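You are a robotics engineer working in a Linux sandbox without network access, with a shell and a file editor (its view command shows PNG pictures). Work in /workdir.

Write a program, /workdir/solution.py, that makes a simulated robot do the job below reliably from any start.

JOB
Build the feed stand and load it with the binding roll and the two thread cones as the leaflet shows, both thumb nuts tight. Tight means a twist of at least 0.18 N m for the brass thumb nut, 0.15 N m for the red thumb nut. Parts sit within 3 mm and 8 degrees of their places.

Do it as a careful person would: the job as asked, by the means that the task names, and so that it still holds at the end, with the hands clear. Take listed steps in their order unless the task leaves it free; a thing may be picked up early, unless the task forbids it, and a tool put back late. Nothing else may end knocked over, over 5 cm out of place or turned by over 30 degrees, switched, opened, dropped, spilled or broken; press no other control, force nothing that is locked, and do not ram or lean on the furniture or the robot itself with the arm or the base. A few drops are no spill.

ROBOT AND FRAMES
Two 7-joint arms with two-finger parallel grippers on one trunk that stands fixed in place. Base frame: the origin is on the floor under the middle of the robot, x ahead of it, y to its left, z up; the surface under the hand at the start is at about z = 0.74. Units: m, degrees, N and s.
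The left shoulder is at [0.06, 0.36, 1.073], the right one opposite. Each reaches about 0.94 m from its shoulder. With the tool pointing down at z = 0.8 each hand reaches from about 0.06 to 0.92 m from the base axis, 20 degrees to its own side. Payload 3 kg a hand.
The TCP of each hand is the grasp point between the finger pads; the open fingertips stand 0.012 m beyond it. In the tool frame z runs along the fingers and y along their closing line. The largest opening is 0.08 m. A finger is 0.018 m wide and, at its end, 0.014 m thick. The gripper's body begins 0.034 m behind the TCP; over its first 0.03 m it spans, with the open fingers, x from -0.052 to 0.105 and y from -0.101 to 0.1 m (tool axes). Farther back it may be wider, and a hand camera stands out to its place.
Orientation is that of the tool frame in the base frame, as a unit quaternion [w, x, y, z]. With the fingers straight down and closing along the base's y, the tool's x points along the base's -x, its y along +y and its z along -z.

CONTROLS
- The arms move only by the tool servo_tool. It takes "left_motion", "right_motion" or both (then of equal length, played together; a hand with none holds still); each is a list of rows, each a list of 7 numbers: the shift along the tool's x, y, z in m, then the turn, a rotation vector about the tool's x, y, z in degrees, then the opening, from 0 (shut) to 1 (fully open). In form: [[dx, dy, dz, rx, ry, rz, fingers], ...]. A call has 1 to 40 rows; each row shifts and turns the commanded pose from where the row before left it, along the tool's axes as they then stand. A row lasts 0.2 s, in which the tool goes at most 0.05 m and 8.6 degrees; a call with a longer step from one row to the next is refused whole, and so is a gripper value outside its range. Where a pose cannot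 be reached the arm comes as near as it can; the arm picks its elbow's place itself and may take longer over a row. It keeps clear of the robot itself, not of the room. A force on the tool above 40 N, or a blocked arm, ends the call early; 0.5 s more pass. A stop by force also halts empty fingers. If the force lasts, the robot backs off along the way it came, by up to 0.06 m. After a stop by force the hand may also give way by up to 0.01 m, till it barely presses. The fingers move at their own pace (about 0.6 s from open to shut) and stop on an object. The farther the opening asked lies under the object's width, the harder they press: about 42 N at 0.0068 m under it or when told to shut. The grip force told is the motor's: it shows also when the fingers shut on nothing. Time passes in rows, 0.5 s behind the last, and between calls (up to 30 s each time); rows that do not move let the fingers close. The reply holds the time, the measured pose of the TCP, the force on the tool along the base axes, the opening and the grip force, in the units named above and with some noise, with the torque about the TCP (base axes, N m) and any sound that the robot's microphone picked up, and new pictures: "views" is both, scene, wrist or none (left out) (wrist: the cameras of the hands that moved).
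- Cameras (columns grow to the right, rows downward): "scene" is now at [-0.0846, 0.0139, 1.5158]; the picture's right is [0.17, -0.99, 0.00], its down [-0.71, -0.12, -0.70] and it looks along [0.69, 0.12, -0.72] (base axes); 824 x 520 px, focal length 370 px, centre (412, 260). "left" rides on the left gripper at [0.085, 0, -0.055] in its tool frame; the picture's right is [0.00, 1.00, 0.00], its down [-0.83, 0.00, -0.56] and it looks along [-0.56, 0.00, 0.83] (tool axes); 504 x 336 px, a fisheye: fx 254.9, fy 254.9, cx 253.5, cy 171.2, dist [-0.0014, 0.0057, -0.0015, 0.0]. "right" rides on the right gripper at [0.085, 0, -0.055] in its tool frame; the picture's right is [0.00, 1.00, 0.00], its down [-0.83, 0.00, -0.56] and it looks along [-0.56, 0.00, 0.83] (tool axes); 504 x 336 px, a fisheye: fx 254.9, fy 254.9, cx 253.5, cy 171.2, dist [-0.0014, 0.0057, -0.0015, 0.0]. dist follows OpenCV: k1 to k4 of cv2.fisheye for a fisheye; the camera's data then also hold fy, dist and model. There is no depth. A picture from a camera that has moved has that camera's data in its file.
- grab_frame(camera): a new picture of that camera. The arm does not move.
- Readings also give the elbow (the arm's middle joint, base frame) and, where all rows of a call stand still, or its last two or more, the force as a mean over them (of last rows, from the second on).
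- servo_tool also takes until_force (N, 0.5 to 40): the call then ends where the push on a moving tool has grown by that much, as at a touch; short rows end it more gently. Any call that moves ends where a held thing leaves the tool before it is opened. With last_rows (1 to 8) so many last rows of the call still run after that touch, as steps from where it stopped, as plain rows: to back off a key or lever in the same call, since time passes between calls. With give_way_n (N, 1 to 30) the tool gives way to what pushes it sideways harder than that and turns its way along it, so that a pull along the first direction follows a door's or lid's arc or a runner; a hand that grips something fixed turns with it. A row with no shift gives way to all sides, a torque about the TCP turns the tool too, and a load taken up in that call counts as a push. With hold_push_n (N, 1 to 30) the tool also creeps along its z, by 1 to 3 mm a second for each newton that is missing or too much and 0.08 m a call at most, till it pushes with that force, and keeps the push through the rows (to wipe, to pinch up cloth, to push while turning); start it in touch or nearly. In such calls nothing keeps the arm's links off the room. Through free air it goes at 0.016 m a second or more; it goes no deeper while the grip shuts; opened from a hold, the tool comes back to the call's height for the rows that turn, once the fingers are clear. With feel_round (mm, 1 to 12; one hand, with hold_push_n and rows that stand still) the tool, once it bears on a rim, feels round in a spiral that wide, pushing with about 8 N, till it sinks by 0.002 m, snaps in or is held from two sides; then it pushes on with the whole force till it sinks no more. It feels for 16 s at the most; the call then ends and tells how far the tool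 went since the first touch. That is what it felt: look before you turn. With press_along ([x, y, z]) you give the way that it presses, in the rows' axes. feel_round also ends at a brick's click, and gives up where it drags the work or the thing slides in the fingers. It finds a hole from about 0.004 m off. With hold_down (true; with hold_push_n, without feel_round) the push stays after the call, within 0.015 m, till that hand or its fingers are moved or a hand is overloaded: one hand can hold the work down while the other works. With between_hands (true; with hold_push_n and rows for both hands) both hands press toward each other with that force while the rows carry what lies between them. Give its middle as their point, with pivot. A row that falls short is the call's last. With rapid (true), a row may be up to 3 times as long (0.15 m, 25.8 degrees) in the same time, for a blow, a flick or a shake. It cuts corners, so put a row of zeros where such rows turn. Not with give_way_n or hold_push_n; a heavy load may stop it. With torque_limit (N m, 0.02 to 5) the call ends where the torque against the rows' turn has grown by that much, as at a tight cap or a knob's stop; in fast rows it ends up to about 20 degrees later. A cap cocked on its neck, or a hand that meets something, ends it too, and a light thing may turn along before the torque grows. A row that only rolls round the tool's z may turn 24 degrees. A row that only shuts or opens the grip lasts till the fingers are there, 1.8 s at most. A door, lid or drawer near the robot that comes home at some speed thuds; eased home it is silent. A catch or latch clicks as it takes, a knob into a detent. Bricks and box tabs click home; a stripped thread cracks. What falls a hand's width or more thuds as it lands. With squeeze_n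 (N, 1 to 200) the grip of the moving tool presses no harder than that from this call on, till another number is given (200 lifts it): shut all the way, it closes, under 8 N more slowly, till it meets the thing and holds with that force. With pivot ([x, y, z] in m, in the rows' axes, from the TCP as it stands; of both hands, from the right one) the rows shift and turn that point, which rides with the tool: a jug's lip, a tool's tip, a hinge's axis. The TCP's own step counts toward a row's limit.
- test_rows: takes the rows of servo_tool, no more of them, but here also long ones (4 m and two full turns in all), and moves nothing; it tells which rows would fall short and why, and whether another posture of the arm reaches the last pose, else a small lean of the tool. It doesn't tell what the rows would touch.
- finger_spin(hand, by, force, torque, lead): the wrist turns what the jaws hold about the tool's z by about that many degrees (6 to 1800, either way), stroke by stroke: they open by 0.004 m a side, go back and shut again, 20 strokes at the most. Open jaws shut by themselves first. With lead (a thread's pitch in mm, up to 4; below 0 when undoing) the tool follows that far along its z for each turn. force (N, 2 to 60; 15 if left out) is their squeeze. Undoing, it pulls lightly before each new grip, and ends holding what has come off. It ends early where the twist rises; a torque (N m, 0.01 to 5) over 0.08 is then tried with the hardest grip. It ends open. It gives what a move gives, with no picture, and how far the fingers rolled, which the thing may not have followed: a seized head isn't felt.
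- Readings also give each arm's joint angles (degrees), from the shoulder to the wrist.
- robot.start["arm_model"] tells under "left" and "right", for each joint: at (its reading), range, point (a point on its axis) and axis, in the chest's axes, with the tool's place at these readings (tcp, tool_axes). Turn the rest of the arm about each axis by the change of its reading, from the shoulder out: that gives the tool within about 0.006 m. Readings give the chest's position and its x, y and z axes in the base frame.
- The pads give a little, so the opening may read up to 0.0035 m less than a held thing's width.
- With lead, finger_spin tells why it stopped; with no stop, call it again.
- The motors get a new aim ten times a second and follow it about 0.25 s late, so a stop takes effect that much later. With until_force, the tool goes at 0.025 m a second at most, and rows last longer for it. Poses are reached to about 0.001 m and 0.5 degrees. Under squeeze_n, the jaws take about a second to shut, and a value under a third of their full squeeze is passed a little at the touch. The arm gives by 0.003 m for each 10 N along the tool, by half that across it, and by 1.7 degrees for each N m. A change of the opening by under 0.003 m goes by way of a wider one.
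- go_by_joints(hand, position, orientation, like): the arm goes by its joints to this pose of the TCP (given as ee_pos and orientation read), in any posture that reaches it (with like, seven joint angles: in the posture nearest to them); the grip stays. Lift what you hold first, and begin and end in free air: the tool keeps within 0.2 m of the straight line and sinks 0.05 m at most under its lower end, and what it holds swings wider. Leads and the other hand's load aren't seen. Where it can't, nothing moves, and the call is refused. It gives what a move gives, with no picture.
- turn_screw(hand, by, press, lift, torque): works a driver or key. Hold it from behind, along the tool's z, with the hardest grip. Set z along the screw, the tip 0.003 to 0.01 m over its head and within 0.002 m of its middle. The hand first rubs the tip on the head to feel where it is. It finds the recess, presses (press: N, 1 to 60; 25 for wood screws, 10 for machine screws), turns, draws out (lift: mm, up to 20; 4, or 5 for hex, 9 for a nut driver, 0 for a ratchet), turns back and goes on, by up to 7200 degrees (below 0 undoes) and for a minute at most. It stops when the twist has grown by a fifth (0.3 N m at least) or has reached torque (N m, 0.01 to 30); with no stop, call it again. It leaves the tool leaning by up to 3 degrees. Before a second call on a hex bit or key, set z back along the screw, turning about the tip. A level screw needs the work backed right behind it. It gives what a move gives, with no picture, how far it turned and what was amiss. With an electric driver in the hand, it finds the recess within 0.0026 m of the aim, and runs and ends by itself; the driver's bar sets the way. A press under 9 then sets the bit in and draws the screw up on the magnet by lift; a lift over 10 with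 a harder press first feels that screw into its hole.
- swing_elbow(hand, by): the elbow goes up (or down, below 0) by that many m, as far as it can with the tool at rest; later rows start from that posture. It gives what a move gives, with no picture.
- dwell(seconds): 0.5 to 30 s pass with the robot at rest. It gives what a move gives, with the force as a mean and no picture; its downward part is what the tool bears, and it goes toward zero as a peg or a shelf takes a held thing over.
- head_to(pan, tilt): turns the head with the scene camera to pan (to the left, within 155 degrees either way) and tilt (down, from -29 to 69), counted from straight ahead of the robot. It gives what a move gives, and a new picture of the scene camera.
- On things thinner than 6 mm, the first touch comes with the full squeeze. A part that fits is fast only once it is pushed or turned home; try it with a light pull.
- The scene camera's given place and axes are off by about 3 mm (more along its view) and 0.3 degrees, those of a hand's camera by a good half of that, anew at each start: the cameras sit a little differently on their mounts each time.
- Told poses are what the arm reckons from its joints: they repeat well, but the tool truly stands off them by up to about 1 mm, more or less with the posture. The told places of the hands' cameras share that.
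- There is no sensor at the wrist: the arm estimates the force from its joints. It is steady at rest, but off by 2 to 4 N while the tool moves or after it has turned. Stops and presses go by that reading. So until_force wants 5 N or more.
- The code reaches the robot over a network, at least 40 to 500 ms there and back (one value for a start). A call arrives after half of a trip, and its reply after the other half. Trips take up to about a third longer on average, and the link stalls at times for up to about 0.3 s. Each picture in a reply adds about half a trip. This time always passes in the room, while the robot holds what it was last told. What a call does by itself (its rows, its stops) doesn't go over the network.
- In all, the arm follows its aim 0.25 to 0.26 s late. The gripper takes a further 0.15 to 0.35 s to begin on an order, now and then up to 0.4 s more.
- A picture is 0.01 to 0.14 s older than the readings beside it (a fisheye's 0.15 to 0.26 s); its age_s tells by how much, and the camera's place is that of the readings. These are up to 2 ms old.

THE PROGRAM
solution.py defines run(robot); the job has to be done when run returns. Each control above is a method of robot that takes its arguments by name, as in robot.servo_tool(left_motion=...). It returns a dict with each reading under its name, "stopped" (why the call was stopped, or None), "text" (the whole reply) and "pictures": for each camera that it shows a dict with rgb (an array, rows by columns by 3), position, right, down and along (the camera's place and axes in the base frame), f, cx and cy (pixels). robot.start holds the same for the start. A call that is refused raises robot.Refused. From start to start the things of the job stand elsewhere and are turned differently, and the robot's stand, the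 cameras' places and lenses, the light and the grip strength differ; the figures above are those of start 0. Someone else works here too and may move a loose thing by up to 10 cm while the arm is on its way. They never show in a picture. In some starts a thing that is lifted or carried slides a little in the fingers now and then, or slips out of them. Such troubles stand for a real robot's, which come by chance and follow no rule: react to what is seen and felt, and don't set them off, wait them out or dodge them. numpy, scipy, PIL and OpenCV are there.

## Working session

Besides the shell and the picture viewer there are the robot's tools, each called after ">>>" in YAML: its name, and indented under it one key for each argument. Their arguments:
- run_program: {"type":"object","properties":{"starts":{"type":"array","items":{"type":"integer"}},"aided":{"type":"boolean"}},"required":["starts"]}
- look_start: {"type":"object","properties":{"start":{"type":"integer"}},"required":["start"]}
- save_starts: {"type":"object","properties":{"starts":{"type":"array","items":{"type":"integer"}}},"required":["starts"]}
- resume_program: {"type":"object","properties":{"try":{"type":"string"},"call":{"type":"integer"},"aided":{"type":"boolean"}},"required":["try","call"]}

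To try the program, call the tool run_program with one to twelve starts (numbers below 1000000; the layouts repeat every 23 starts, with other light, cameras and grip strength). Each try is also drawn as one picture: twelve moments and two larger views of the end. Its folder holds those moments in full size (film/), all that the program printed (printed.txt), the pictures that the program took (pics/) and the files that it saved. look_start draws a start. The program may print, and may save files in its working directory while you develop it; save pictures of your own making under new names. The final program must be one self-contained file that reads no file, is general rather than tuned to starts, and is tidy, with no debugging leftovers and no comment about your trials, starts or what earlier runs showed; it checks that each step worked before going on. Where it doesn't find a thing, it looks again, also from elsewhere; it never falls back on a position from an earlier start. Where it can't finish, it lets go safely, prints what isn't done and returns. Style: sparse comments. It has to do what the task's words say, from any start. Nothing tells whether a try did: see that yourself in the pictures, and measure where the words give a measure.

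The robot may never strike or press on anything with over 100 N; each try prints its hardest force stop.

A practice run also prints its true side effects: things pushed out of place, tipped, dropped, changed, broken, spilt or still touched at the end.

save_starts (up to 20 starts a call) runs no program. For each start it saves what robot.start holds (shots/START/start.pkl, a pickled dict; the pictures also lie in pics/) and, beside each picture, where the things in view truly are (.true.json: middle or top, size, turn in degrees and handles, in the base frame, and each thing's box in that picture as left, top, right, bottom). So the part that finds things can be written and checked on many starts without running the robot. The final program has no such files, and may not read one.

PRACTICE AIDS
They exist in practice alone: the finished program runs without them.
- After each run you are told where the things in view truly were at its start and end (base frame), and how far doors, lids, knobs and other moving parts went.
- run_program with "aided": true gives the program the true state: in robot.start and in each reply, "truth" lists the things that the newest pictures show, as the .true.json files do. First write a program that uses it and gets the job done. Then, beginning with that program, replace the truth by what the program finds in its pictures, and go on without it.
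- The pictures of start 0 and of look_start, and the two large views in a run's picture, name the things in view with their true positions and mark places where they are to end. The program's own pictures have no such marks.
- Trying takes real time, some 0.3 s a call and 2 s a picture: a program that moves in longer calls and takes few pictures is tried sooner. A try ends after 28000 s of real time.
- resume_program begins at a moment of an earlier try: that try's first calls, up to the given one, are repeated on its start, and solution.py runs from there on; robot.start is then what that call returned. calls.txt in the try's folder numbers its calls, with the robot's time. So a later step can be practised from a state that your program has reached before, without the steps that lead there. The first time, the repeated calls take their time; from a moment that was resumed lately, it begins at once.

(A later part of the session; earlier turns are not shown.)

```bash
cd /workdir; wc -l src/*; cat src/a_geometry.py src/b_shapes.py
```

```text
   90 src/a_geometry.py
  237 src/b_shapes.py
  243 src/c_vision.py
  332 src/d_bench.py
  167 src/e_arm.py
  332 src/f_plan.py
  191 src/g_eyes.py
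  285 src/h_job.py
 1877 total
"""Builds the feed stand from the kit on the table. Lengths are in mm and angles in degrees."""
from collections import namedtuple
from contextlib import contextmanager, suppress

import cv2
import numpy as np
from scipy.spatial.transform import Rotation

UP = np.array([0., 0., 1.])
DOWN = np.diag([-1., 1., -1.])
inverse = np.linalg.inv


# ---------------------------------------------------------------- geometry

def turn(x=0., y=0., z=0.):
    return Rotation.from_rotvec([x, y, z], degrees=True).as_matrix()


def pose(place=(0, 0, 0), axes=np.eye(3)):
    T = np.eye(4)
    T[:3, :3], T[:3, 3] = axes, place
    return T


def apply(T, points):
    return np.asarray(points, float) @ T[:3, :3].T + T[:3, 3]


def shifted(T, by):
    return pose(T[:3, 3] + by, T[:3, :3])


def raised(T, by):
    return shifted(T, by * UP)


def spun(T, by):
    return T @ pose(axes=turn(z=by))


def unit(v):
    return v / np.maximum(np.linalg.norm(v, axis=-1, keepdims=True), 1e-9)


def dot(a, b):
    return (a * b).sum(-1)


def angle(a, b):
    return np.degrees(np.arccos(np.clip(dot(a, b), -1, 1)))


def swing(a, b):
    """Rotation vector of the shortest turn from direction a to direction b."""
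    return unit(np.cross(a, b) + [1e-7, 0, 0]) * angle(a, b)


def tilt(T):
    return angle(T[:3, 2], UP)


def heading(v):
    return np.degrees(np.arctan2(v[1], v[0]))


def apart(a, b):
    return np.hypot(a[0] - b[0], a[1] - b[1])


def grid(*axes):
    return np.stack(np.meshgrid(*axes, indexing='ij'), -1).reshape(-1, len(axes))


def ramp(x, zero, one):
    return np.clip((x - zero) / (one - zero), 0, 1)


def hidden(points, eye, columns):
    """Which points lie behind upright cylinders (x, y, radius, bottom, top), seen from the eye."""
    if not len(columns):
        return np.zeros(len(points), bool)
    ray = (eye - points)[:, None]
    rise = np.where(abs(ray[..., 2]) < 1e-3, 1e-3, ray[..., 2])
    a, b = ((columns[:, k] - points[:, None, 2]) / rise for k in (3, 4))
    first, last = np.maximum(np.minimum(a, b), 0), np.minimum(np.maximum(a, b), 1)
    to, flat = columns[:, :2] - points[:, None, :2], ray[..., :2]
    along = np.clip(dot(to, flat) / (dot(flat, flat) + 1e-9), first, last)
    return ((first < last) & (np.linalg.norm(to - along[..., None] * flat, axis=2) < columns[:, 2])).any(1)


# ---------------------------------------------------------------- shapes

RED, ORANGE, YELLOW, GREEN, BLUE, WOOD, BLACK, WHITE, STEEL, MAT, ANY = range(11)


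class Shape:
    """A body of turned and square pieces, with its origin in the middle of its foot.

    edges: place, direction, normals of the two faces, rounding, colour. skin: place, normal, colour.
    """

    def __init__(self):
        self.edges, self.skin = np.zeros((0, 14)), np.zeros((0, 7))
        self.walls, self.slabs = [], np.zeros((0, 5))
        self.round, self.solid_to = True, np.inf

    def _add(self, name, vectors, *numbers):
        rows = np.hstack(np.broadcast_arrays(*vectors))
        setattr(self, name, np.vstack([getattr(self, name), np.c_[rows, np.tile(numbers, (len(rows), 1))]]))

    def turned(self, colour, *profile, at=(0, 0)):
        """Adds a piece by its profile of (radius, height, rounding), from the top outward and down."""
        rounding = [(*corner, 0)[2] for corner in profile]
        profile, centre = np.array([corner[:2] for corner in profile], float), np.r_[at, 0]
        steps = np.diff(profile, axis=0)
        normals = unit(np.c_[-steps[:, 1], steps[:, 0]])

        def spokes(count):
            a = (np.arange(count) + 0.5) * 2 * np.pi / count
            return np.c_[np.cos(a), np.sin(a), 0 * a]

        for k, (r, z) in enumerate(profile[1:-1]):
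            out = spokes(int(np.clip(3 * r + 0.5, 20, 72)))
            faces = [out * n[0] + UP * n[1] for n in normals[k:k + 2]]
            self._add('edges', [centre + out * r + UP * z, np.cross(UP, out), *faces], rounding[k + 1], colour)
        for a, b, n in zip(profile, profile[1:], normals):
            length = np.linalg.norm(b - a)
            if n[0] > -0.5 and length > 2.5:
                for r, z in np.linspace(a, b, int(length / 20) + 3)[1:-1]:
                    out = spokes(12)
                    self._add('skin', [centre + out * r + UP * z, out * n[0] + UP * n[1]], colour)
            if n[0] > 0.5:
                if length > 5:
                    self.walls.append((centre, a, b, n, colour))
                cuts = np.linspace(a, b, int(length / 22) + 2)
                for top, foot in zip(cuts, cuts[1:]):
                    self.slabs = np.vstack([self.slabs, [*at, max(top[0], foot[0]), foot[1], top[1]]])
        self.round &= not any(at)
        return self

    def square(self, colour, width, length, foot, top, rounding=0, at=(0, 0), hole=False):
        centre, half, e = np.r_[at, (foot + top) / 2], np.array([width, length, top - foot]) / 2, np.eye(3)
        for k in range(3):
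            i, j = (k + 1) % 3, (k + 2) % 3
            run = np.linspace(-0.85, 0.85, int(np.clip(half[k] / 2, 6, 36)))[:, None] * e[k]
            for a, b in grid([-1, 1], [-1, 1]):
                place, faces = centre + half * (run + a * e[i] + b * e[j]), [a * e[i], b * e[j]]
                if not hole:
                    self._add('edges', [place, e[k], *faces], rounding, colour)
                elif faces[0][2] + faces[1][2] > 0:
                    self._add('edges', [place, e[k], UP, UP - sum(faces)], rounding, colour)
            if not hole and min(half[i], half[j]) * 15 > max(half[i], half[j]):
                spots = grid(*[np.linspace(-0.6, 0.6, int(np.clip(half[m] / 15, 2, 6))) for m in (i, j)]) @ e[[i, j]]
                for a in (-1, 1):
                    self._add('skin', [centre + half * (spots + a * e[k]), a * e[k]], colour)
        if not hole and width < 50:
            cuts = np.linspace(foot, top, int((top - foot) / 22) + 2)
            self.slabs = np.vstack([self.slabs] + [[*at, width / 2, a, b] for a, b in zip(cuts, cuts[1:])])
        self.round = False
        return self

    def stressed(self, telling, weight):
        """Gives the most telling edges more weight."""
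        self.edges = np.vstack([self.edges] + [self.edges[telling]] * (weight - 1))
        return self

    def outline(self, eye):
        """Edges seen from the eye: place, direction, outward side (zero for a crease), colour."""
        place, run, one, two, rounding, colour = np.split(self.edges, [3, 6, 9, 12, 13], axis=1)
        sight = unit(eye - place)
        front = np.c_[dot(one, sight), dot(two, sight)] > 0.02
        across, crease = unit(np.cross(run, sight)), front.all(1, keepdims=True)
        out = across * np.sign(dot(across, one + two))[:, None] * ~crease
        place = place + rounding * (out + crease * unit(one + two) - (one + two) / (1 + dot(one, two))[:, None])
        found = [np.hstack([place, run, out, colour])[front.any(1)]]
        for centre, a, b, n, colour in self.walls:
            to = eye - centre
            reach = (a[0] - n[1] / n[0] * (to[2] - a[1])) / max(np.hypot(*to[:2]), 1e-6)
            if abs(reach) < 0.95:
                for side in np.arctan2(to[1], to[0]) + np.array([-1, 1]) * np.arccos(reach):
                    out = np.array([np.cos(side), np.sin(side), 0])
                    ends = [centre + out * r + UP * z for r, z in (a, b)]
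                    line = np.linspace(*ends, int(np.clip(abs(a[1] - b[1]) / 2.5 + 0.1, 5, 24)) + 2)[1:-1]
                    rest = np.r_[unit(ends[0] - ends[1]), out * n[0] + UP * n[1], colour]
                    found.append(np.c_[line, np.tile(rest, (len(line), 1))])
        return self._unhidden(np.vstack(found), eye)

    def surface(self, eye):
        return self._unhidden(self.skin[dot(self.skin[:, 3:6], unit(eye - self.skin[:, :3])) > 0.25], eye)

    def _unhidden(self, rows, eye):
        lifted = rows[:, :3] + 1.5 * unit(eye - rows[:, :3])
        return rows[~hidden(lifted, eye, self.cores)]

    def __add__(self, other):
        both = Shape()
        for name in ('edges', 'skin', 'slabs'):
            setattr(both, name, np.vstack([getattr(self, name), getattr(other, name)]))
        both.walls, both.round, both.solid_to = self.walls + other.walls, self.round and other.round, self.solid_to
        return both

    def columns(self, T):
        """Upright cylinders that enclose the body at this pose."""
        s, c = np.sin(np.radians(tilt(T))), abs(T[2, 2])
        half, r = (self.slabs[:, 4] - self.slabs[:, 3]) / 2, self.slabs[:, 2]
        middle = apply(T, np.c_[self.slabs[:, :2], self.slabs[:, 3] + half])
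        rise = r * s + half * c
        return np.c_[middle[:, :2], np.hypot(r, half * s), middle[:, 2] - rise, middle[:, 2] + rise]

    def distance(self, points):
        x, y, r, foot, top = self.slabs.T
        beside = np.hypot(points[:, :1] - x, points[:, 1:2] - y) - r
        beyond = np.maximum(points[:, 2:] - top, foot - points[:, 2:])
        return np.hypot(np.maximum(beside, 0), np.maximum(beyond, 0)).min(1)

    @property
    def cores(self):
        return np.minimum(self.slabs * [1, 1, 0.85, 1, 1] - [0, 0, 0.5, 0, 0.5], [np.inf] * 4 + [self.solid_to])

    @property
    def height(self):
        return self.edges[:, 2].max()

    @property
    def radius(self):
        return np.hypot(*self.edges[:, :2].T).max()

    @property
    def taper(self):
        return max([np.degrees(np.arcsin(n[1])) for _, a, b, n, _ in self.walls if a[1] - b[1] > 30], default=0)

    def rested(self, place, axes, level):
        """The pose with its middle over a place and its lowest point on a level."""
        T = pose(np.r_[place[:2], 0] - axes[:, 2] * self.height / 2, axes)
        return raised(T, level - apply(T, self.edges[:, :3])[:, 2].min())


def ring(colour, hole, radius, height, rounding):
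    return Shape().turned(colour, (hole, height - 2), (hole, height), (radius, height, rounding), (radius, 0, rounding),
                          (hole, 0), (hole, 2))


def nut(colour, hole, flat, ridges, collar):
    return Shape().turned(colour, (hole, 12.3), (hole, 14.3), (hole + 1, 15.3), (flat, 15.3), (ridges, 13.7), (ridges, 3.8),
                          (collar, 3.8), (collar, 0), (hole, 0), (hole, 2))


def flange(colour, hub, flat, height):
    return Shape().turned(colour, (4.3, height - 2), (4.3, height), (flat, height), (hub, height - hub + flat), (hub, 3.5),
                          (59.8, 3.5, 0.6), (59.8, 0, 0.6), (4.3, 0))


def plate():
    shape = Shape().turned(BLACK, (4.4, 0.5), (4.4, 3), (28, 3), (28, 8), (30, 8, 0.5), (30, 0, 0.8), (4.4, 0), (4.4, 0.5))
    shape.solid_to = 0
    return shape


def holder():
    shape = Shape().turned(WHITE, (4.1, 40.5), (11.4, 40.5), (13.5, 38), (17.4, 0), (4.1, 0), (4.1, 2))
    return shape.turned(ANY, (4.1, 38), (4.1, 40.5), (6, 40.5)).stressed(shape.edges[:, 13] == ANY, 2)


def mast():
    shape = Shape().square(ANY, 12, 12, 0, 168, 0.5).turned(ANY, (0, 180.5), (3, 180.5, 1), (3, 168))
    return shape.stressed(shape.edges[:, 2] < 1, 3)


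def peg():
    shape = Shape().turned(WOOD, (0, 0), (7.5, 0), (7.5, -9), (0, -9))
    shape.slabs = np.vstack([shape.slabs, [0, 0, 3, 0, 10]])
    return shape


def cone(colour):
    return (Shape().turned(colour, (12, 84), (14.5, 84), (17.5, 80), (26, 8), (22, 3))
            .turned(ANY, (10, 88), (10, 90), (12, 90), (12.5, 84)).turned(ANY, (22, 3), (22, 0), (19, 0), (19, 2)))


def guide():
    shape = Shape().square(BLACK, 20, 20, 0, 22, 0.8).turned(BLACK, (3.3, 20), (3.3, 22), (10, 22))
    for eye in ((-64, -49), (-64, 49)):
        shape.turned(WHITE, (2.5, 12), (2.5, 14), (6, 14), (6, 11), (2.5, 11), at=eye)
        shape.slabs = np.vstack([shape.slabs] + [[*np.multiply(eye, k), 2, 11, 14] for k in np.arange(0.2, 0.9, 0.09)])
    return shape


def base():
    shape = Shape().square(BLUE, 149.8, 340.1, 0, 12.1, 3)
    for at, radius, bright, top in ((SPINDLE, 4, 70, 86.1), (ROLLER_PIN, 3.05, 45.5, 47)):
        shape.turned(ANY, (0, top), (radius, top, 1.2), (radius, bright), (0, bright), at=at)
        shape.turned(BLUE, (radius, bright - 2), (radius, 12), at=at)
    for at in SOCKETS:
        shape.turned(BLUE, (3.95, 28), (3.95, 29.6, 0.3), (11.75, 29.6, 0.75), (11.75, 12), at=at)
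    shape.square(BLUE, 24.25, 24.25, 12, 42, 0.35, MAST_SOCKET)
    return shape.square(BLUE, 12.9, 12.9, 12, 42, 0.3, MAST_SOCKET, hole=True)


SPINDLE, ROLLER_PIN, MAST_SOCKET = (-0.1, 100), (-56.2, 29.9), (45.85, -71.35)
SOCKETS = [(-18.4, -22.5), (-18.4, -120.65)]

SHAPES = {
    'base': base(),
    'mat': Shape().square(MAT, 336, 878, 11, 12),
    'peg': peg(),
    'cup': Shape().turned(WOOD, (4.3, 14), (4.3, 16), (10.3, 16), (10.3, 0), (0, 0)),
    'block': Shape().square(WOOD, 26, 26, 0, 28),
    'yellow flange': flange(YELLOW, 15, 14, 17.5),
    'white flange': flange(WHITE, 19.2, 17, 15.4),
    'roll': (Shape().turned(BLACK, (23, 25), (48, 25, 2), (48, 0, 2), (23, 0))
             .turned(WOOD, (20, 22), (20, 25), (23, 25), (30, 25))),
    'red cone': cone(RED),
    'black cone': cone(BLACK),
    'pad': ring(ORANGE, 4.35, 25.5, 8.2, 1.3),
    'washer': ring(RED, 4.7, 24.85, 4.3, 0.65),
    'plate': plate(),
    'roller': Shape().turned(GREEN, (3.45, 28), (3.45, 30.2), (10.8, 30.2, 0.6), (10.8, 28, 0.6), (8, 28), (8, 2.2),
                             (10.8, 2.2, 0.6), (10.8, 0, 0.6), (3.45, 0), (3.45, 2)),
    'holder': holder(),
    'brass nut': nut(YELLOW, 4.3, 14.45, 15.55, 13.1),
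    'red nut': nut(RED, 3.2, 11.5, 12.65, 10.3),
    'guide': guide(),
    'mast': mast(),
    'pin': Shape().turned(ANY, (0, 84), (4.05, 84, 1), (4.05, 0, 1), (0, 0)),
    'spring': ring(ANY, 5.7, 7.65, 16.1, 1.9),
}
```

```bash
cd /workdir; cat src/c_vision.py src/d_bench.py
```

```text
# ---------------------------------------------------------------- pictures

TABLE_TOP, MAT_TOP = 740, 752
CAMERA_FROM_TOOL = np.array([0, -39.2, -93.3])  # in the camera's axes


def hand_pieces(opening):
    """Corners of the fingers and the palm in the tool frame."""
    finger = np.array([(0, 12), (14, 12), (0, -6), (16, -6), (12, -34), (29, -24), (29, -34)], float)
    fingers = [np.array([(x, side * (opening / 2 + y), z) for y, z in finger for x in (-9.5, 9.5)]) for side in (-1, 1)]
    return fingers, [grid([-23, 23], [y, y + 17], [-34, -50]) for y in range(-102, 102, 17)]


def sample(image, pixels):
    flat = pixels.reshape(-1, pixels.shape[-2], 2).astype(np.float32)
    found = cv2.remap(image, flat[..., 0], flat[..., 1], cv2.INTER_LINEAR)
    return found.reshape(pixels.shape[:-1] + image.shape[2:])


class View:
    """A picture of a hand's camera, with its colours taken relative to the mat."""

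    def __init__(self, picture, tool, opening, mount, mat_colour=None):
        u, _, v = np.linalg.svd(np.array([picture[k] for k in ('right', 'down', 'along')], float).T)
        self.told = pose(tool[:3, 3] + u @ v @ CAMERA_FROM_TOOL, u @ v)
        self.mount, self.tool, self.opening = mount, tool, opening
        self.focal, self.lens = np.array([picture['f'], picture['fy']]), picture['dist']
        self.centre = np.array([picture['cx'], picture['cy']]) - 0.5
        rgb = np.asarray(picture['rgb'], np.float32)
        lit = cv2.circle(np.zeros(rgb.shape[:2], np.float32), self.centre.astype(int).tolist(), 272, 1, -1)
        lit[:3] = lit[-3:] = lit[:, :3] = lit[:, -3:] = 0
        fingers, palm = hand_pieces(opening)
        self.field = self.without(lit, [apply(tool, corners) for corners in palm], 5)
        self.clear = self.without(self.field, [apply(tool, corners) for corners in fingers], 5)
        logs = np.log(cv2.GaussianBlur(rgb, (0, 0), 0.8) + 8)
        self.mat_colour = self._mat_colour(logs, mat_colour)
        self.image = (cv2.GaussianBlur(rgb, (0, 0), 0.6) + 8) * np.exp(-self.mat_colour)
        self.colours = self._classes(logs - self.mat_colour)

    @property
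    def camera(self):
        return self.told @ self.mount

    @property
    def eye(self):
        return self.camera[:3, 3]

    def project(self, points):
        camera = self.camera
        q = (points - camera[:3, 3]) @ camera[:3, :3]
        r = np.hypot(q[..., 0], q[..., 1]) + 1e-9
        a = np.arctan2(r, q[..., 2])
        bent = a * np.polyval([*self.lens[::-1], 1], a * a)
        return self.centre + self.focal * q[..., :2] * (bent / r)[..., None]

    def rays(self):
        """Directions of every other pixel, in the camera's axes."""
        rows, columns = (np.arange(0.5, n, 2) for n in self.clear.shape)
        bent = (np.stack(np.meshgrid(columns, rows), -1) - self.centre) / self.focal
        a = np.linalg.norm(bent, axis=2, keepdims=True)
        return np.dstack([unit(bent) * np.sin(a), np.cos(a)])

    def slopes(self, points):
        """Pixels of the points, and how they move with each coordinate."""
        pixels = self.project(points[:, None] + 0.1 * np.eye(4, 3, -1))
        return pixels[:, 0], 10 * (pixels[:, 1:] - pixels[:, :1])

    def without(self, mask, bodies, border):
        mask = mask.copy()
        for corners in bodies:
            hull = cv2.convexHull(self.project(corners).astype(np.int32))
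            cv2.fillConvexPoly(mask, hull, 0)
            cv2.polylines(mask, [hull], True, 0, border)
        return mask

    def shows(self, points):
        pixels, (x, y, z) = self.project(points), apply(inverse(self.tool), points).T
        before_fingers = (z < 30) & ((x > 10) | (abs(y) < self.opening / 2 - 1))
        return np.where(before_fingers, sample(self.field, pixels), sample(self.clear, pixels)) > 0.9

    def _mat_colour(self, logs, before):
        spots = grid(np.arange(560, 870, 8.), np.arange(-340, 450, 8.), [MAT_TOP])
        spots = spots[self.shows(spots)]
        if len(spots) < 50:
            return before if before is not None else np.median(logs.reshape(-1, 3), 0)
        seen = sample(logs, self.project(spots))
        colour = np.median(seen, 0) if before is None else before
        for _ in range(3):
            off = seen - colour
            alike = (np.ptp(off, axis=1) < 0.07) & (abs(off[:, 1]) < 0.45)
            if alike.sum() > 30:
                colour = np.median(seen[alike], 0)
        return colour

    def _classes(self, logs):
        red, blue, light = logs[..., 0] - logs[..., 1], logs[..., 2] - logs[..., 1], logs.max(2)

        def near(r, b, reach):
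            return ramp(np.hypot(red - r, blue - b), 1.25 * reach, 0.75 * reach)

        grey = near(0.02, 0.03, 0.16)
        plain = (near(0, 0, 0.04) * (abs(light) < 0.4) * self.clear).astype(np.float32)
        around = cv2.blur(plain * light, (71, 71)) / (cv2.blur(plain, (71, 71)) + 0.03)
        mat = near(0, 0, 0.11) * ramp(abs(light - around), 0.35, 0.15)
        blue_base, wood = near(-0.21, 0.25, 0.17), near(0.23, -0.23, 0.17)
        maps = [ramp(red, 0.5, 0.7) * ramp(blue, -0.45, -0.3),
                near(0.52, -0.7, 0.25),
                ramp(blue, -0.45, -0.65) * ramp(red + 0.5 * blue, 0.15, 0.0),
                ramp(red, -0.2, -0.35) * ramp(blue, -0.05, -0.2),
                blue_base,
                wood,
                ramp(light, -0.5, -0.75) * near(0.02, 0.05, 0.3),
                grey * ramp(light - around + 3 * red, 0.1, 0.3),
                near(0.045, 0.11, 0.075) * ramp(light, -0.8, -0.55),
                mat,
                np.full_like(red, 0.5)]
        return np.vstack(maps).astype(np.float32)

    def colour(self, pixels, classes):
        """How well the pixels match their colour classes."""
        rows = np.clip(pixels[..., 1], 0, len(self.clear) - 1) + classes * len(self.clear)
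        return sample(self.colours, np.stack([pixels[..., 0], rows], -1))

    def features(self, shape, T, others, kind='outline'):
        """The shape's outline or surface points that this picture shows, in the base frame."""
        rows = getattr(shape, kind)(apply(inverse(T), self.eye))
        count = len(rows)
        rows[:, :3] = apply(T, rows[:, :3])
        for k in range(3, rows.shape[1] - 1, 3):
            rows[:, k:k + 3] = rows[:, k:k + 3] @ T[:3, :3].T
        if count:
            rows = rows[self.shows(rows[:, :3]) & ~hidden(rows[:, :3], self.eye, others)]
        return rows, len(rows) / max(count, 1)


def edge_frames(view, rows):
    """Pixels, slopes and image normals of outline points, and which of them border the body."""
    pixels, slopes = view.slopes(rows[:, :3])
    run = unit(np.einsum('ni,nij->nj', rows[:, 3:6], slopes))
    normals = run[:, ::-1] * [1, -1]
    outward = dot(normals, np.einsum('ni,nij->nj', rows[:, 6:9], slopes))
    return pixels, slopes, normals * np.where(outward < 0, -1, 1)[:, None], outward != 0


def likeness(shape, T, views, others, shifts=np.zeros((1, 3))):
    """How well the shape matches the pictures at each shift of its pose, from 0 to about 1."""
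    total, weight = np.zeros(len(shifts)), 0.1
    for view in views:
        rows, share = view.features(shape, T, others)
        if share < 0.2 or len(rows) < 8:
            continue
        rows = rows[::len(rows) // 100 + 1]
        pixels, slopes, normals, rim = edge_frames(view, rows)
        pixels = pixels + np.einsum('si,nij->snj', shifts, slopes)
        inner, outer = pixels - 1.5 * normals, pixels + 1.5 * normals
        step = np.linalg.norm(np.sqrt(sample(view.image, inner)) - np.sqrt(sample(view.image, outer)), axis=2)
        step = ramp(step, 0.03, 0.2)
        border = np.where(rows[:, 9] == ANY, 0.7 * step, view.colour(inner, rows[:, 9]) - view.colour(outer, rows[:, 9]))
        skin, _ = view.features(shape, T, others, 'surface')
        skin, filled = skin[skin[:, 6] != ANY], step
        if len(skin):
            pixels, slopes = view.slopes(skin[:, :3])
            filled = view.colour(pixels + np.einsum('si,nij->snj', shifts, slopes), skin[:, 6])
        score = step.mean(1) + (border * rim).sum(1) / max(rim.sum(), 1) + filled.mean(1)
        trust = share * min(1, 250 / np.linalg.norm(T[:3, 3] - view.eye))
        total, weight = total + trust * score / 2.5, weight + trust
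    return total / weight


def search(shape, T, views, others, shifts):
    scores = likeness(shape, T, views, others, shifts)
    return scores.max(), shifted(T, shifts[scores.argmax()])


def edge_offsets(view, rows, window):
    """How far the nearest fitting edge lies from each outline point, in pixels along its normal."""
    pixels, slopes, normals, rim = edge_frames(view, rows)
    steps = np.arange(-window - 2, window + 2.01, 0.5)
    line = pixels[:, None] + steps[:, None] * normals[:, None]
    aside = (normals[:, ::-1] * [1, -1])[:, None]
    profile = sum(sample(view.image, line + k * aside) for k in (-1, 0, 1)) / 3
    slope = np.linalg.norm(profile[:, 4:-2] - profile[:, 2:-4], axis=2)
    own = view.colour(line, rows[:, 9:])
    inner, outer = own[:, :-6], own[:, 6:]
    fitting = 0.15 + np.where(rim[:, None], inner * (1 - 0.7 * outer), inner * outer)
    steps = steps[3:-3]
    peaks = np.zeros(slope.shape, bool)
    peaks[:, 1:-1] = (slope[:, 1:-1] >= slope[:, 2:]) & (slope[:, 1:-1] > slope[:, :-2])
    contrast = slope / np.sqrt(profile[:, 3:-3].mean(2) + 0.01) / 2
    best = (peaks * np.sqrt(contrast) * fitting * np.exp(-(steps / window) ** 2)).argmax(1).clip(1, len(steps) - 2)
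    n = np.arange(len(rows))
    before, peak, after = (slope[n, best + k] for k in (-1, 0, 1))
    offsets = steps[best] + (0.25 * (before - after) / np.minimum(before - 2 * peak + after, -1e-6)).clip(-0.5, 0.5)
    weights = peaks[n, best] * ramp(contrast[n, best], 0.012, 0.06) * ramp(fitting[n, best], 0.1, 0.5) * np.where(rim, 1, 0.5)
    return offsets, weights, np.einsum('nij,nj->ni', slopes, normals)


def support(shape, T, views, others):
    """How much edge lies on the outline beyond what chance would give, as a share of the shape's edge points."""
    total = 0
    for view in views:
        rows, _ = view.features(shape, T, others)
        if len(rows):
            offsets, weights, _ = edge_offsets(view, rows, 2)
            total += (weights * np.exp(-(offsets / 0.7) ** 2) - 0.12).sum()
    return total / len(shape.edges) / len(views)


def refine(shape, T, views, others, spread, about=None, mount=None, windows=(4, 3, 2, 2, 1.5)):
    """Fits the pose to the edges in the pictures, and with it the camera's mount if one is given.

    spread: how far the pose may be off along and round the axes of the frame `about`.
    Also gives the share of edges that fit.
    """
    about = pose(apply(T, UP * shape.height / 2)) if about is None else about
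    spread = np.r_[spread, [1.5, 1.5, 2, 0.25, 0.25, 0.25] if mount is not None else []]
    prior, moved, share = np.diag(1 / np.maximum(spread, 1e-3) ** 2), np.zeros(len(spread)), 0
    for window in windows:
        found = []
        for view in views:
            rows, _ = view.features(shape, T, others)
            if len(rows) >= 8:
                offsets, weights, by_place = edge_offsets(view, rows, window)
                frames = [(about, 1)] + [(view.camera, -1)] * (mount is not None)
                found.append(np.column_stack([offsets, weights] + [
                    sign * by @ frame[:3, :3] for frame, sign in frames
                    for by in (by_place, np.radians(np.cross(rows[:, :3] - frame[:3, 3], by_place)))]))
        if not found:
            return T, 0
        offsets, weights, by = np.split(np.vstack(found), [1, 2], axis=1)
        change = np.zeros(len(spread))
        for _ in range(6):
            misses = offsets - by @ change[:, None]
            trust = weights / (1 + (misses / (0.25 * window)) ** 2)
            change = np.linalg.solve(by.T @ (trust * by) + prior, (by.T @ (trust * offsets))[:, 0] - prior @ moved)
        share = np.mean((abs(misses) < 0.8) & (weights > 0.1))
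        moved += change
        T = about @ pose(change[:3], turn(*change[3:6])) @ inverse(about) @ T
        about = shifted(about, about[:3, :3] @ change[:3])
        if mount is not None:
            mount[:] = mount @ pose(change[6:9], turn(*change[9:]))
    return T, share

# ---------------------------------------------------------------- the bench

KIT = ['yellow flange', 'white flange', 'roll', 'red cone', 'pad', 'pad', 'washer', 'plate', 'plate', 'mast', 'black cone',
       'roller', 'guide', 'holder', 'holder', 'brass nut', 'red nut', 'pin', 'pin', 'spring']
STANDS = {'pin': 'cup', 'mast': 'block', **dict.fromkeys(['washer', 'roller', 'spring', 'plate', 'pad', 'guide'], 'peg')}

# What to look for: colour, radius and height of a blob.
CUES = {
    'yellow flange': [(YELLOW, 60, 5)], 'white flange': [(WHITE, 60, 5)], 'roll': [(BLACK, 48, 15)],
    'red cone': [(RED, 24, 15), (RED, 20, 45)], 'black cone': [(BLACK, 24, 15), (BLACK, 20, 45)],
    'pad': [(ORANGE, 25, 12)], 'washer': [(RED, 25, 8)], 'plate': [(BLACK, 30, 10)], 'roller': [(GREEN, 10, 18)],
    'guide': [(BLACK, 11, 18)], 'holder': [(WHITE, 14, 28), (WHITE, 14, 10)], 'brass nut': [(YELLOW, 15, 7)],
    'red nut': [(RED, 12, 6)], 'spring': [(WOOD, 8, 4), (STEEL, 8, 10)],
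    'pin': [(WOOD, 10, 12)], 'mast': [(WOOD, 13, 22)],
}
RODS = ('pin', 'mast')
EITHER_WAY_UP = ('pin', 'spring', 'roller', 'washer', 'pad', 'roll')

# The furniture, from the middle of the mat's foot.
MAT_HALF, BASE_HALF = np.array([168, 439]), np.array([75, 170])
TABLE_FRONT, TABLE_BACK, TABLE_HALF = -195, 380, 507
LEAFLET_FOOT, LEAFLET_LEAN, LEAFLET_HALF, LEAFLET_TOP = 181, 0.56, 214, 266
WALL, DOOR_FRAME = 540, (-145, 510)
LETTERING = (-71, -130, 0), (-55, -10, 30)  # on the base


class Thing:
    def __init__(self, name, T=None):
        self.name, self.shape, self.T = name, SHAPES[name], T
        self.standing, self.seated, self.goal = name in STANDS, False, None
        self.last, self.taken_from, self.misses = None, None, []

    def lose(self, mistaken=False):
        if self.T is not None:
            self.last = self.middle
            self.misses += [self.middle] * mistaken
        self.T, self.seated, self.goal = None, False, None

    def doubt(self, T):
        """How much less to trust a sighting at a place where the thing was sought in vain."""
        return 0.3 * any(apart(miss, apply(T, UP * self.shape.height / 2)) < 12 for miss in self.misses)

    @property
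    def look(self):
        return self.shape + SHAPES[STANDS[self.name]] if self.standing else self.shape

    @property
    def middle(self):
        return apply(self.T, UP * self.shape.height / 2)

    @property
    def lying(self):
        return self.T is not None and 60 < tilt(self.T) < 120

    @property
    def fair(self):
        """The least likeness at which it counts as seen."""
        return 0.36 if self.name in (*RODS, 'spring') else 0.45 if self.name == 'holder' else 0.5

    @property
    def sure(self):
        return self.fair + 0.22


def box_distance(points, T, low, high):
    q = apply(inverse(T), points)
    return np.linalg.norm(np.maximum(np.maximum(low - q, q - high), 0), axis=-1)


def first(pair):
    return pair[0]


def nearest(views, place, count):
    showing = [view for view in views if view.shows(np.array([place]))[0]]
    return sorted(showing, key=lambda view: np.linalg.norm(view.eye - place))[:count]


def sheen(place, views):
    """How much of the surroundings of a place looks like steel."""
    points = place + grid([-4, 0, 4], [-4, 0, 4], [0, 4])
    return np.mean([view.colour(view.project(points), STEEL).mean() for view in nearest(views, place, 3)] or [0])


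class Bench:
    """What is known of the table and the things on it."""

    def __init__(self):
        self.base, self.mat = Thing('base'), None
        self.parts, self.stands = [Thing(name) for name in KIT], []

    def things(self, *but):
        return [t for t in [self.base] + self.parts + self.stands if t.T is not None and t not in but]

    def screens(self, *but):
        """Cylinders that hide what is behind them."""
        return np.vstack([np.zeros((0, 5))] + [t.look.columns(t.T) for t in self.things(*but)]) - [0, 0, 0, 0, 1.5]

    def move_base(self, T):
        change = T @ inverse(self.base.T)
        for thing in [self.base] + [part for part in self.parts if part.goal]:
            thing.T = change @ thing.T

    def stack(self, post):
        return [post] + [part for part in self.parts if part.goal and part.goal.host is post]

    def move_post(self, post, T):
        change = T @ inverse(post.T)
        for thing in self.stack(post):
            thing.T = change @ thing.T

    def lift(self, thing):
        if thing.standing:
            self.stands, thing.standing = self.stands + [Thing(STANDS[thing.name], thing.T)], False

    def take(self, thing):
        """A thing leaves its place, and what sat on it is loose again."""
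        self.lift(thing)
        for part in self.stack(thing):
            part.taken_from, part.goal, part.seated = part.middle, None, False

    @contextmanager
    def supposing(self, moves):
        stands, before = self.stands, [(thing, thing.T, thing.standing) for thing in moves]
        for thing, T in moves.items():
            self.lift(thing)
            thing.T = T
        yield
        self.stands = stands
        for thing, T, standing in before:
            thing.T, thing.standing = T, standing

    def inside_mat(self, place):
        """How far a place lies inside the mat's edge, and the way out there."""
        q = apply(inverse(self.mat), place)[:2]
        k = np.argmin(MAT_HALF - abs(q))
        return MAT_HALF[k] - abs(q[k]), self.mat[:3, k] * np.sign(q[k])

    @property
    def free_y(self):
        """How far to the left a hand can roll without nearing the wall."""
        return self.mat[1, 3] + WALL - 135

    def on_base(self, points, margin=0):
        return (abs(apply(inverse(self.base.T), points)[..., :2]) < BASE_HALF + margin).all(-1)

    def astray(self, part):
        return not part.goal and self.on_base(apply(part.T, np.outer([0, 0.5, 1], UP * part.shape.height))).any()

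    def ground_distance(self, points):
        return np.minimum.reduce([
            box_distance(points, self.mat, [TABLE_FRONT, -TABLE_HALF, -60], [TABLE_BACK, TABLE_HALF, 0]),
            box_distance(points, self.mat, [*-MAT_HALF, 0], [*MAT_HALF, MAT_TOP - TABLE_TOP]),
            box_distance(points, self.base.T, [*-BASE_HALF, 0], [*BASE_HALF, 12])])

    def wall_distance(self, points):
        x, y, z = np.moveaxis(apply(inverse(self.mat), points), -1, 0)
        before = (LEAFLET_FOOT + LEAFLET_LEAN * z - x) / np.hypot(1, LEAFLET_LEAN)
        leaflet = np.linalg.norm(np.maximum([before, abs(y + 4) - LEAFLET_HALF, z - LEAFLET_TOP], 0), axis=0)
        return np.minimum.reduce([leaflet, WALL - y, np.hypot(*np.maximum([x - DOOR_FRAME[0], DOOR_FRAME[1] - y], 0))])

    def room(self, beads, things):
        """How far each set of spheres (x, y, z, radius) keeps from these things, up to 40."""
        flat = beads.reshape(-1, 4)
        gaps = np.full(len(flat), 40.)
        for thing in things:
            shape = thing.look
            near = np.flatnonzero((flat[:, 2] - flat[:, 3] < shape.columns(thing.T)[:, 4].max() + 40)
                                  & (apart(flat.T, thing.middle) < np.hypot(shape.radius, shape.height / 2) + flat[:, 3] + 40))
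            if len(near):
                gaps[near] = np.minimum(gaps[near], shape.distance(apply(inverse(thing.T), flat[near, :3])) - flat[near, 3])
        return gaps.reshape(beads.shape[:-1]).min(-1)

    def open_ground(self, view):
        """The pixels that look at the table, with no known part in the way."""
        camera = inverse(self.mat) @ view.camera
        eye, rays = camera[:3, 3], view.rays() @ camera[:3, :3].T
        x, y, _ = np.moveaxis(eye - rays * eye[2] / np.minimum(rays[..., 2:], -1e-3), -1, 0)
        ground = (x > TABLE_FRONT) & (x < TABLE_BACK) & (abs(y) < TABLE_HALF)
        facing = np.array([1, 0, -LEAFLET_LEAN])
        _, y, z = np.moveaxis(eye + rays * (LEAFLET_FOOT - eye @ facing) / np.maximum(rays @ facing, 1e-3)[..., None], -1, 0)
        ground &= (abs(y + 4) > LEAFLET_HALF + 4) | (z < -5)
        known = [apply(thing.T, thing.look.edges[:, :3]) for thing in self.things(self.base, *self.stands) if thing.name != 'guide']
        return view.without(view.clear * cv2.resize(ground.astype(np.float32), view.clear.shape[::-1]), known, 3)

    def chart(self, views, colour, height):
        """Places 2.5 mm apart at a height over the mat, and how well the pictures agree on an unexplained colour there."""
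        xs, ys = np.arange(TABLE_FRONT, 280, 2.5), np.arange(-TABLE_HALF, TABLE_HALF, 2.5)
        spots = apply(self.mat, grid(xs, ys, [height + MAT_TOP - TABLE_TOP])).reshape(len(xs), len(ys), 3)
        total, weight = 0, 0.3
        for view in views:
            pixels = view.project(spots)
            trust = sample(self.open_ground(view), pixels) * np.minimum(1, 300 / np.linalg.norm(spots - view.eye, axis=2)) ** 2
            total, weight = total + trust * view.colour(pixels, colour), weight + trust
        return spots, total / weight * ((colour != STEEL) | (box_distance(spots, self.base.T, *LETTERING) > 0))

    def streak(self, thing, views):
        """How clear the best streak of steel as long as this rod is, and the rod's pose if it lay there."""
        (spots, seen), found = self.chart(views, STEEL, 8), []
        for a in range(0, 180, 2):
            along, across = (grid(*[np.arange(-125, 126, 2.5)] * 2, [0]) @ turn(z=a))[:, :2].T
            bar = (ramp(abs(along) - thing.shape.height / 2, 1, -1) * ramp(abs(across), 6, 3)).reshape(101, 101)
            fits = cv2.filter2D(seen, -1, (bar - cv2.GaussianBlur(bar, (0, 0), 5)) / bar.sum())
            axes = self.mat[:3, :3] @ turn(z=a) @ turn(y=90)
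            found.append((fits.max(), thing.shape.rested(spots.reshape(-1, 3)[fits.argmax()], axes, MAT_TOP)))
        return max(found, key=first)

    def hints(self, thing, views, count):
        """The places where the pictures agree best on an unexplained blob of the thing's colour."""
        yield from (place for place in (thing.last, thing.taken_from) if place is not None)
        for part in self.parts:
            if part.seated and part.name == 'yellow flange' and thing.last is not None and apart(thing.last, part.middle) < 100:
                yield from (apply(spun(part.T, a), [r, 0, 10]) for r, step in ((28, 45), (48, 24)) for a in range(0, 360, step))
        for colour, radius, height in CUES[thing.name]:
            spots, seen = self.chart(views, colour, height)
            possible = self.wall_distance(spots) > radius / 2
            if thing.standing:
                inside = box_distance(spots, self.mat, [*(12 - MAT_HALF), 0], [*(MAT_HALF - 12), 100]) == 0
                possible &= inside & ~self.on_base(spots, 20)
                seen *= possible
            elif colour == WOOD:
                continue
            seen = cv2.GaussianBlur(seen, (0, 0), radius / 5) - 0.7 * cv2.GaussianBlur(seen, (0, 0), radius / 1.5)
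            for x, y, r, _, _ in self.screens(*self.stands):
                possible &= apart(spots.T, (x, y)).T > r + 2
            for _ in range(count):
                place = spots[np.unravel_index(np.where(possible, seen, -1).argmax(), seen.shape)]
                possible &= apart(spots.T, place).T > 1.3 * radius + 8
                yield place

    def attitudes(self, thing, place):
        """Ways in which a thing may rest at a place, each with its levels: the usual ones, then the rare ones."""
        shape = thing.shape
        headings = [heading(self.mat[:3, 0]) + a for a in ([0] if shape.round else [0, -10, 10])]
        depth, out = self.inside_mat(place)
        levels = [TABLE_TOP] * int(depth < 10) + [MAT_TOP] * int(depth > -15) + [MAT_TOP + 12] * int(self.on_base(place, 15))
        usual, rare = [(turn(z=a), levels) for a in headings], []
        if thing.name in RODS and thing.lying:
            ends = [turn(z=heading(thing.T[:3, 2]) + end) for end in ([0] if shape.round else [0, 180])]
            return [[(end @ turn(y=90 + lean), levels) for lean in leans] for end in ends for leans in ([0], [-8, -4, 4, 8])]
        if thing.standing or thing.name in RODS:
            return [usual]
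        columns = self.screens(thing)
        gaps = apart(columns.T, place) - columns[:, 2]
        levels += sorted(columns[(gaps < 10) & (columns[:, 2] > 7), 4] + 1.5)[-1:]
        if min(gaps, default=np.inf) < shape.radius + shape.height / 2 or self.on_base(place, shape.radius):
            rare += [(turn(z=a) @ turn(y=lean), levels[:2]) for a in range(0, 360, 45)
                     for lean in [12, 25, 45] + [78] * int(shape.height > shape.radius)]
        if abs(depth) < shape.radius + shape.height / 3:
            leans = (10,) if shape.radius > 40 else (12, 25, 45)
            usual += [(turn(*np.cross(UP, out) * a), [TABLE_TOP, TABLE_TOP + 3]) for a in leans]
        if shape.height > 0.8 * shape.radius:
            rare += [(turn(z=a) @ turn(y=90 + shape.taper), levels) for a in range(0, 360, 12 if shape.height > 60 else 30)]
        if not shape.round:
            rare += [(turn(z=a), levels) for a in range(20, 350, 10)]
        if thing.name not in (*EITHER_WAY_UP, *THREADS):
            rare += [(turn(z=a) @ turn(x=180), levels) for a in headings]
        return [ways for ways in (usual, rare) if ways]

    def match(self, thing, place, views, attitudes):
        """The best of these attitudes near a place: its likeness and pose."""
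        shape, others, views = thing.look, self.screens(thing), nearest(views, place, 6)
        line, tried = np.arange(-4, 5) * np.clip(shape.radius / 6, 2.5, 4), []
        for axes, levels in attitudes:
            shifts = grid(line, line, np.subtract(levels, levels[0]))
            tried.append(search(shape, shape.rested(place, axes, levels[0]), views, others, shifts))
        found = []
        for _, T in sorted(tried, key=first, reverse=True)[:3]:
            _, T = search(shape, T, views, others, grid(line, line, [0]))
            lean = 6 if 1 < tilt(T) < 60 else 2 if thing.name in RODS and 1 < tilt(T) % 90 < 89 else 0.3
            T, _ = refine(shape, T, views, others, [4, 4, 1 + lean / 3, lean, lean, 8], windows=(4, 3, 2, 2))
            score = likeness(shape, T, views, others)[0] * self.possible(thing, T)
            if thing.name == 'spring' and not thing.standing:
                middle = apply(T, UP * shape.height / 2)
                score *= ramp(sheen(middle, views), 0.1, 0.4) * (box_distance(middle, self.base.T, *LETTERING) > 12)
            found.append((score, T))
        return max(found, key=first)

    def possible(self, thing, T):
        others, middle = self.things(thing, *self.stands), apply(T, UP * thing.shape.height / 2)
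        core = min(thing.shape.radius, thing.shape.height / 2, 7) - 2
        return (self.room(np.array([[*middle, core]]), others) > 0 and self.wall_distance(middle) > thing.shape.radius / 3
                and thing.shape.distance(apply(inverse(T), [other.middle for other in others])).min() > 2
                and (self.inside_mat(T[:3, 3])[0] > 10 or not thing.standing))

    def settle(self, thing, T):
        """Takes a pose as measured, but lays a fallen part flat that seems to rest nearly so."""
        thing.T, shape = T, thing.shape
        if thing.lying and thing.name != 'guide':
            axes, slack = turn(z=heading(T[:3, 2])) @ turn(y=90 + shape.taper), 4.5
        elif thing.last is not None and not thing.goal and not thing.standing and tilt(T) < 8:
            axes, slack = turn(*swing(T[:3, 2], UP)) @ T[:3, :3], 1.5
        else:
            return
        level = MAT_TOP + 12 * self.on_base(thing.middle) if self.inside_mat(thing.middle)[0] > 0 else TABLE_TOP
        flat = shape.rested(thing.middle, axes, level)
        if shape.columns(T)[:, 4].max() < shape.columns(flat)[:, 4].max() + slack:
            thing.T = flat

    def sightings(self, thing, views):
        """Likeness and pose of what may be the thing, the likelier first."""
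        if thing.name in RODS and not thing.standing:
            clear, thing.T = self.streak(thing, views)
            found = [self.match(thing, thing.middle, views, ways) for ways in self.attitudes(thing, thing.middle) if clear > 0.2]
            log('streak', clear, [f[0] for f in found])
            thing.T = None
            yield max(found, key=first, default=(0, None))
        for place in self.hints(thing, views, 4):
            found = []
            for attitudes in self.attitudes(thing, place):
                found.append(self.match(thing, place, views, attitudes))
                if found[-1][0] > thing.sure and thing.name != 'holder':
                    break
            yield max(found, key=first)

    def find(self, thing, views):
        """Searches the pictures for a thing, first in its stand if it has one."""
        thing.T, standing = None, thing.standing
        for thing.standing in [True, False] if standing else [False]:
            found = []
            for score, T in self.sightings(thing, views):
                if score > thing.fair:
                    found.append((score - thing.doubt(T), T))
                    if found[-1][0] > thing.sure:
                        break
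            if found:
                score, T = max(found, key=first)
                self.settle(thing, T)
                return score
        thing.standing = standing
        return 0
```

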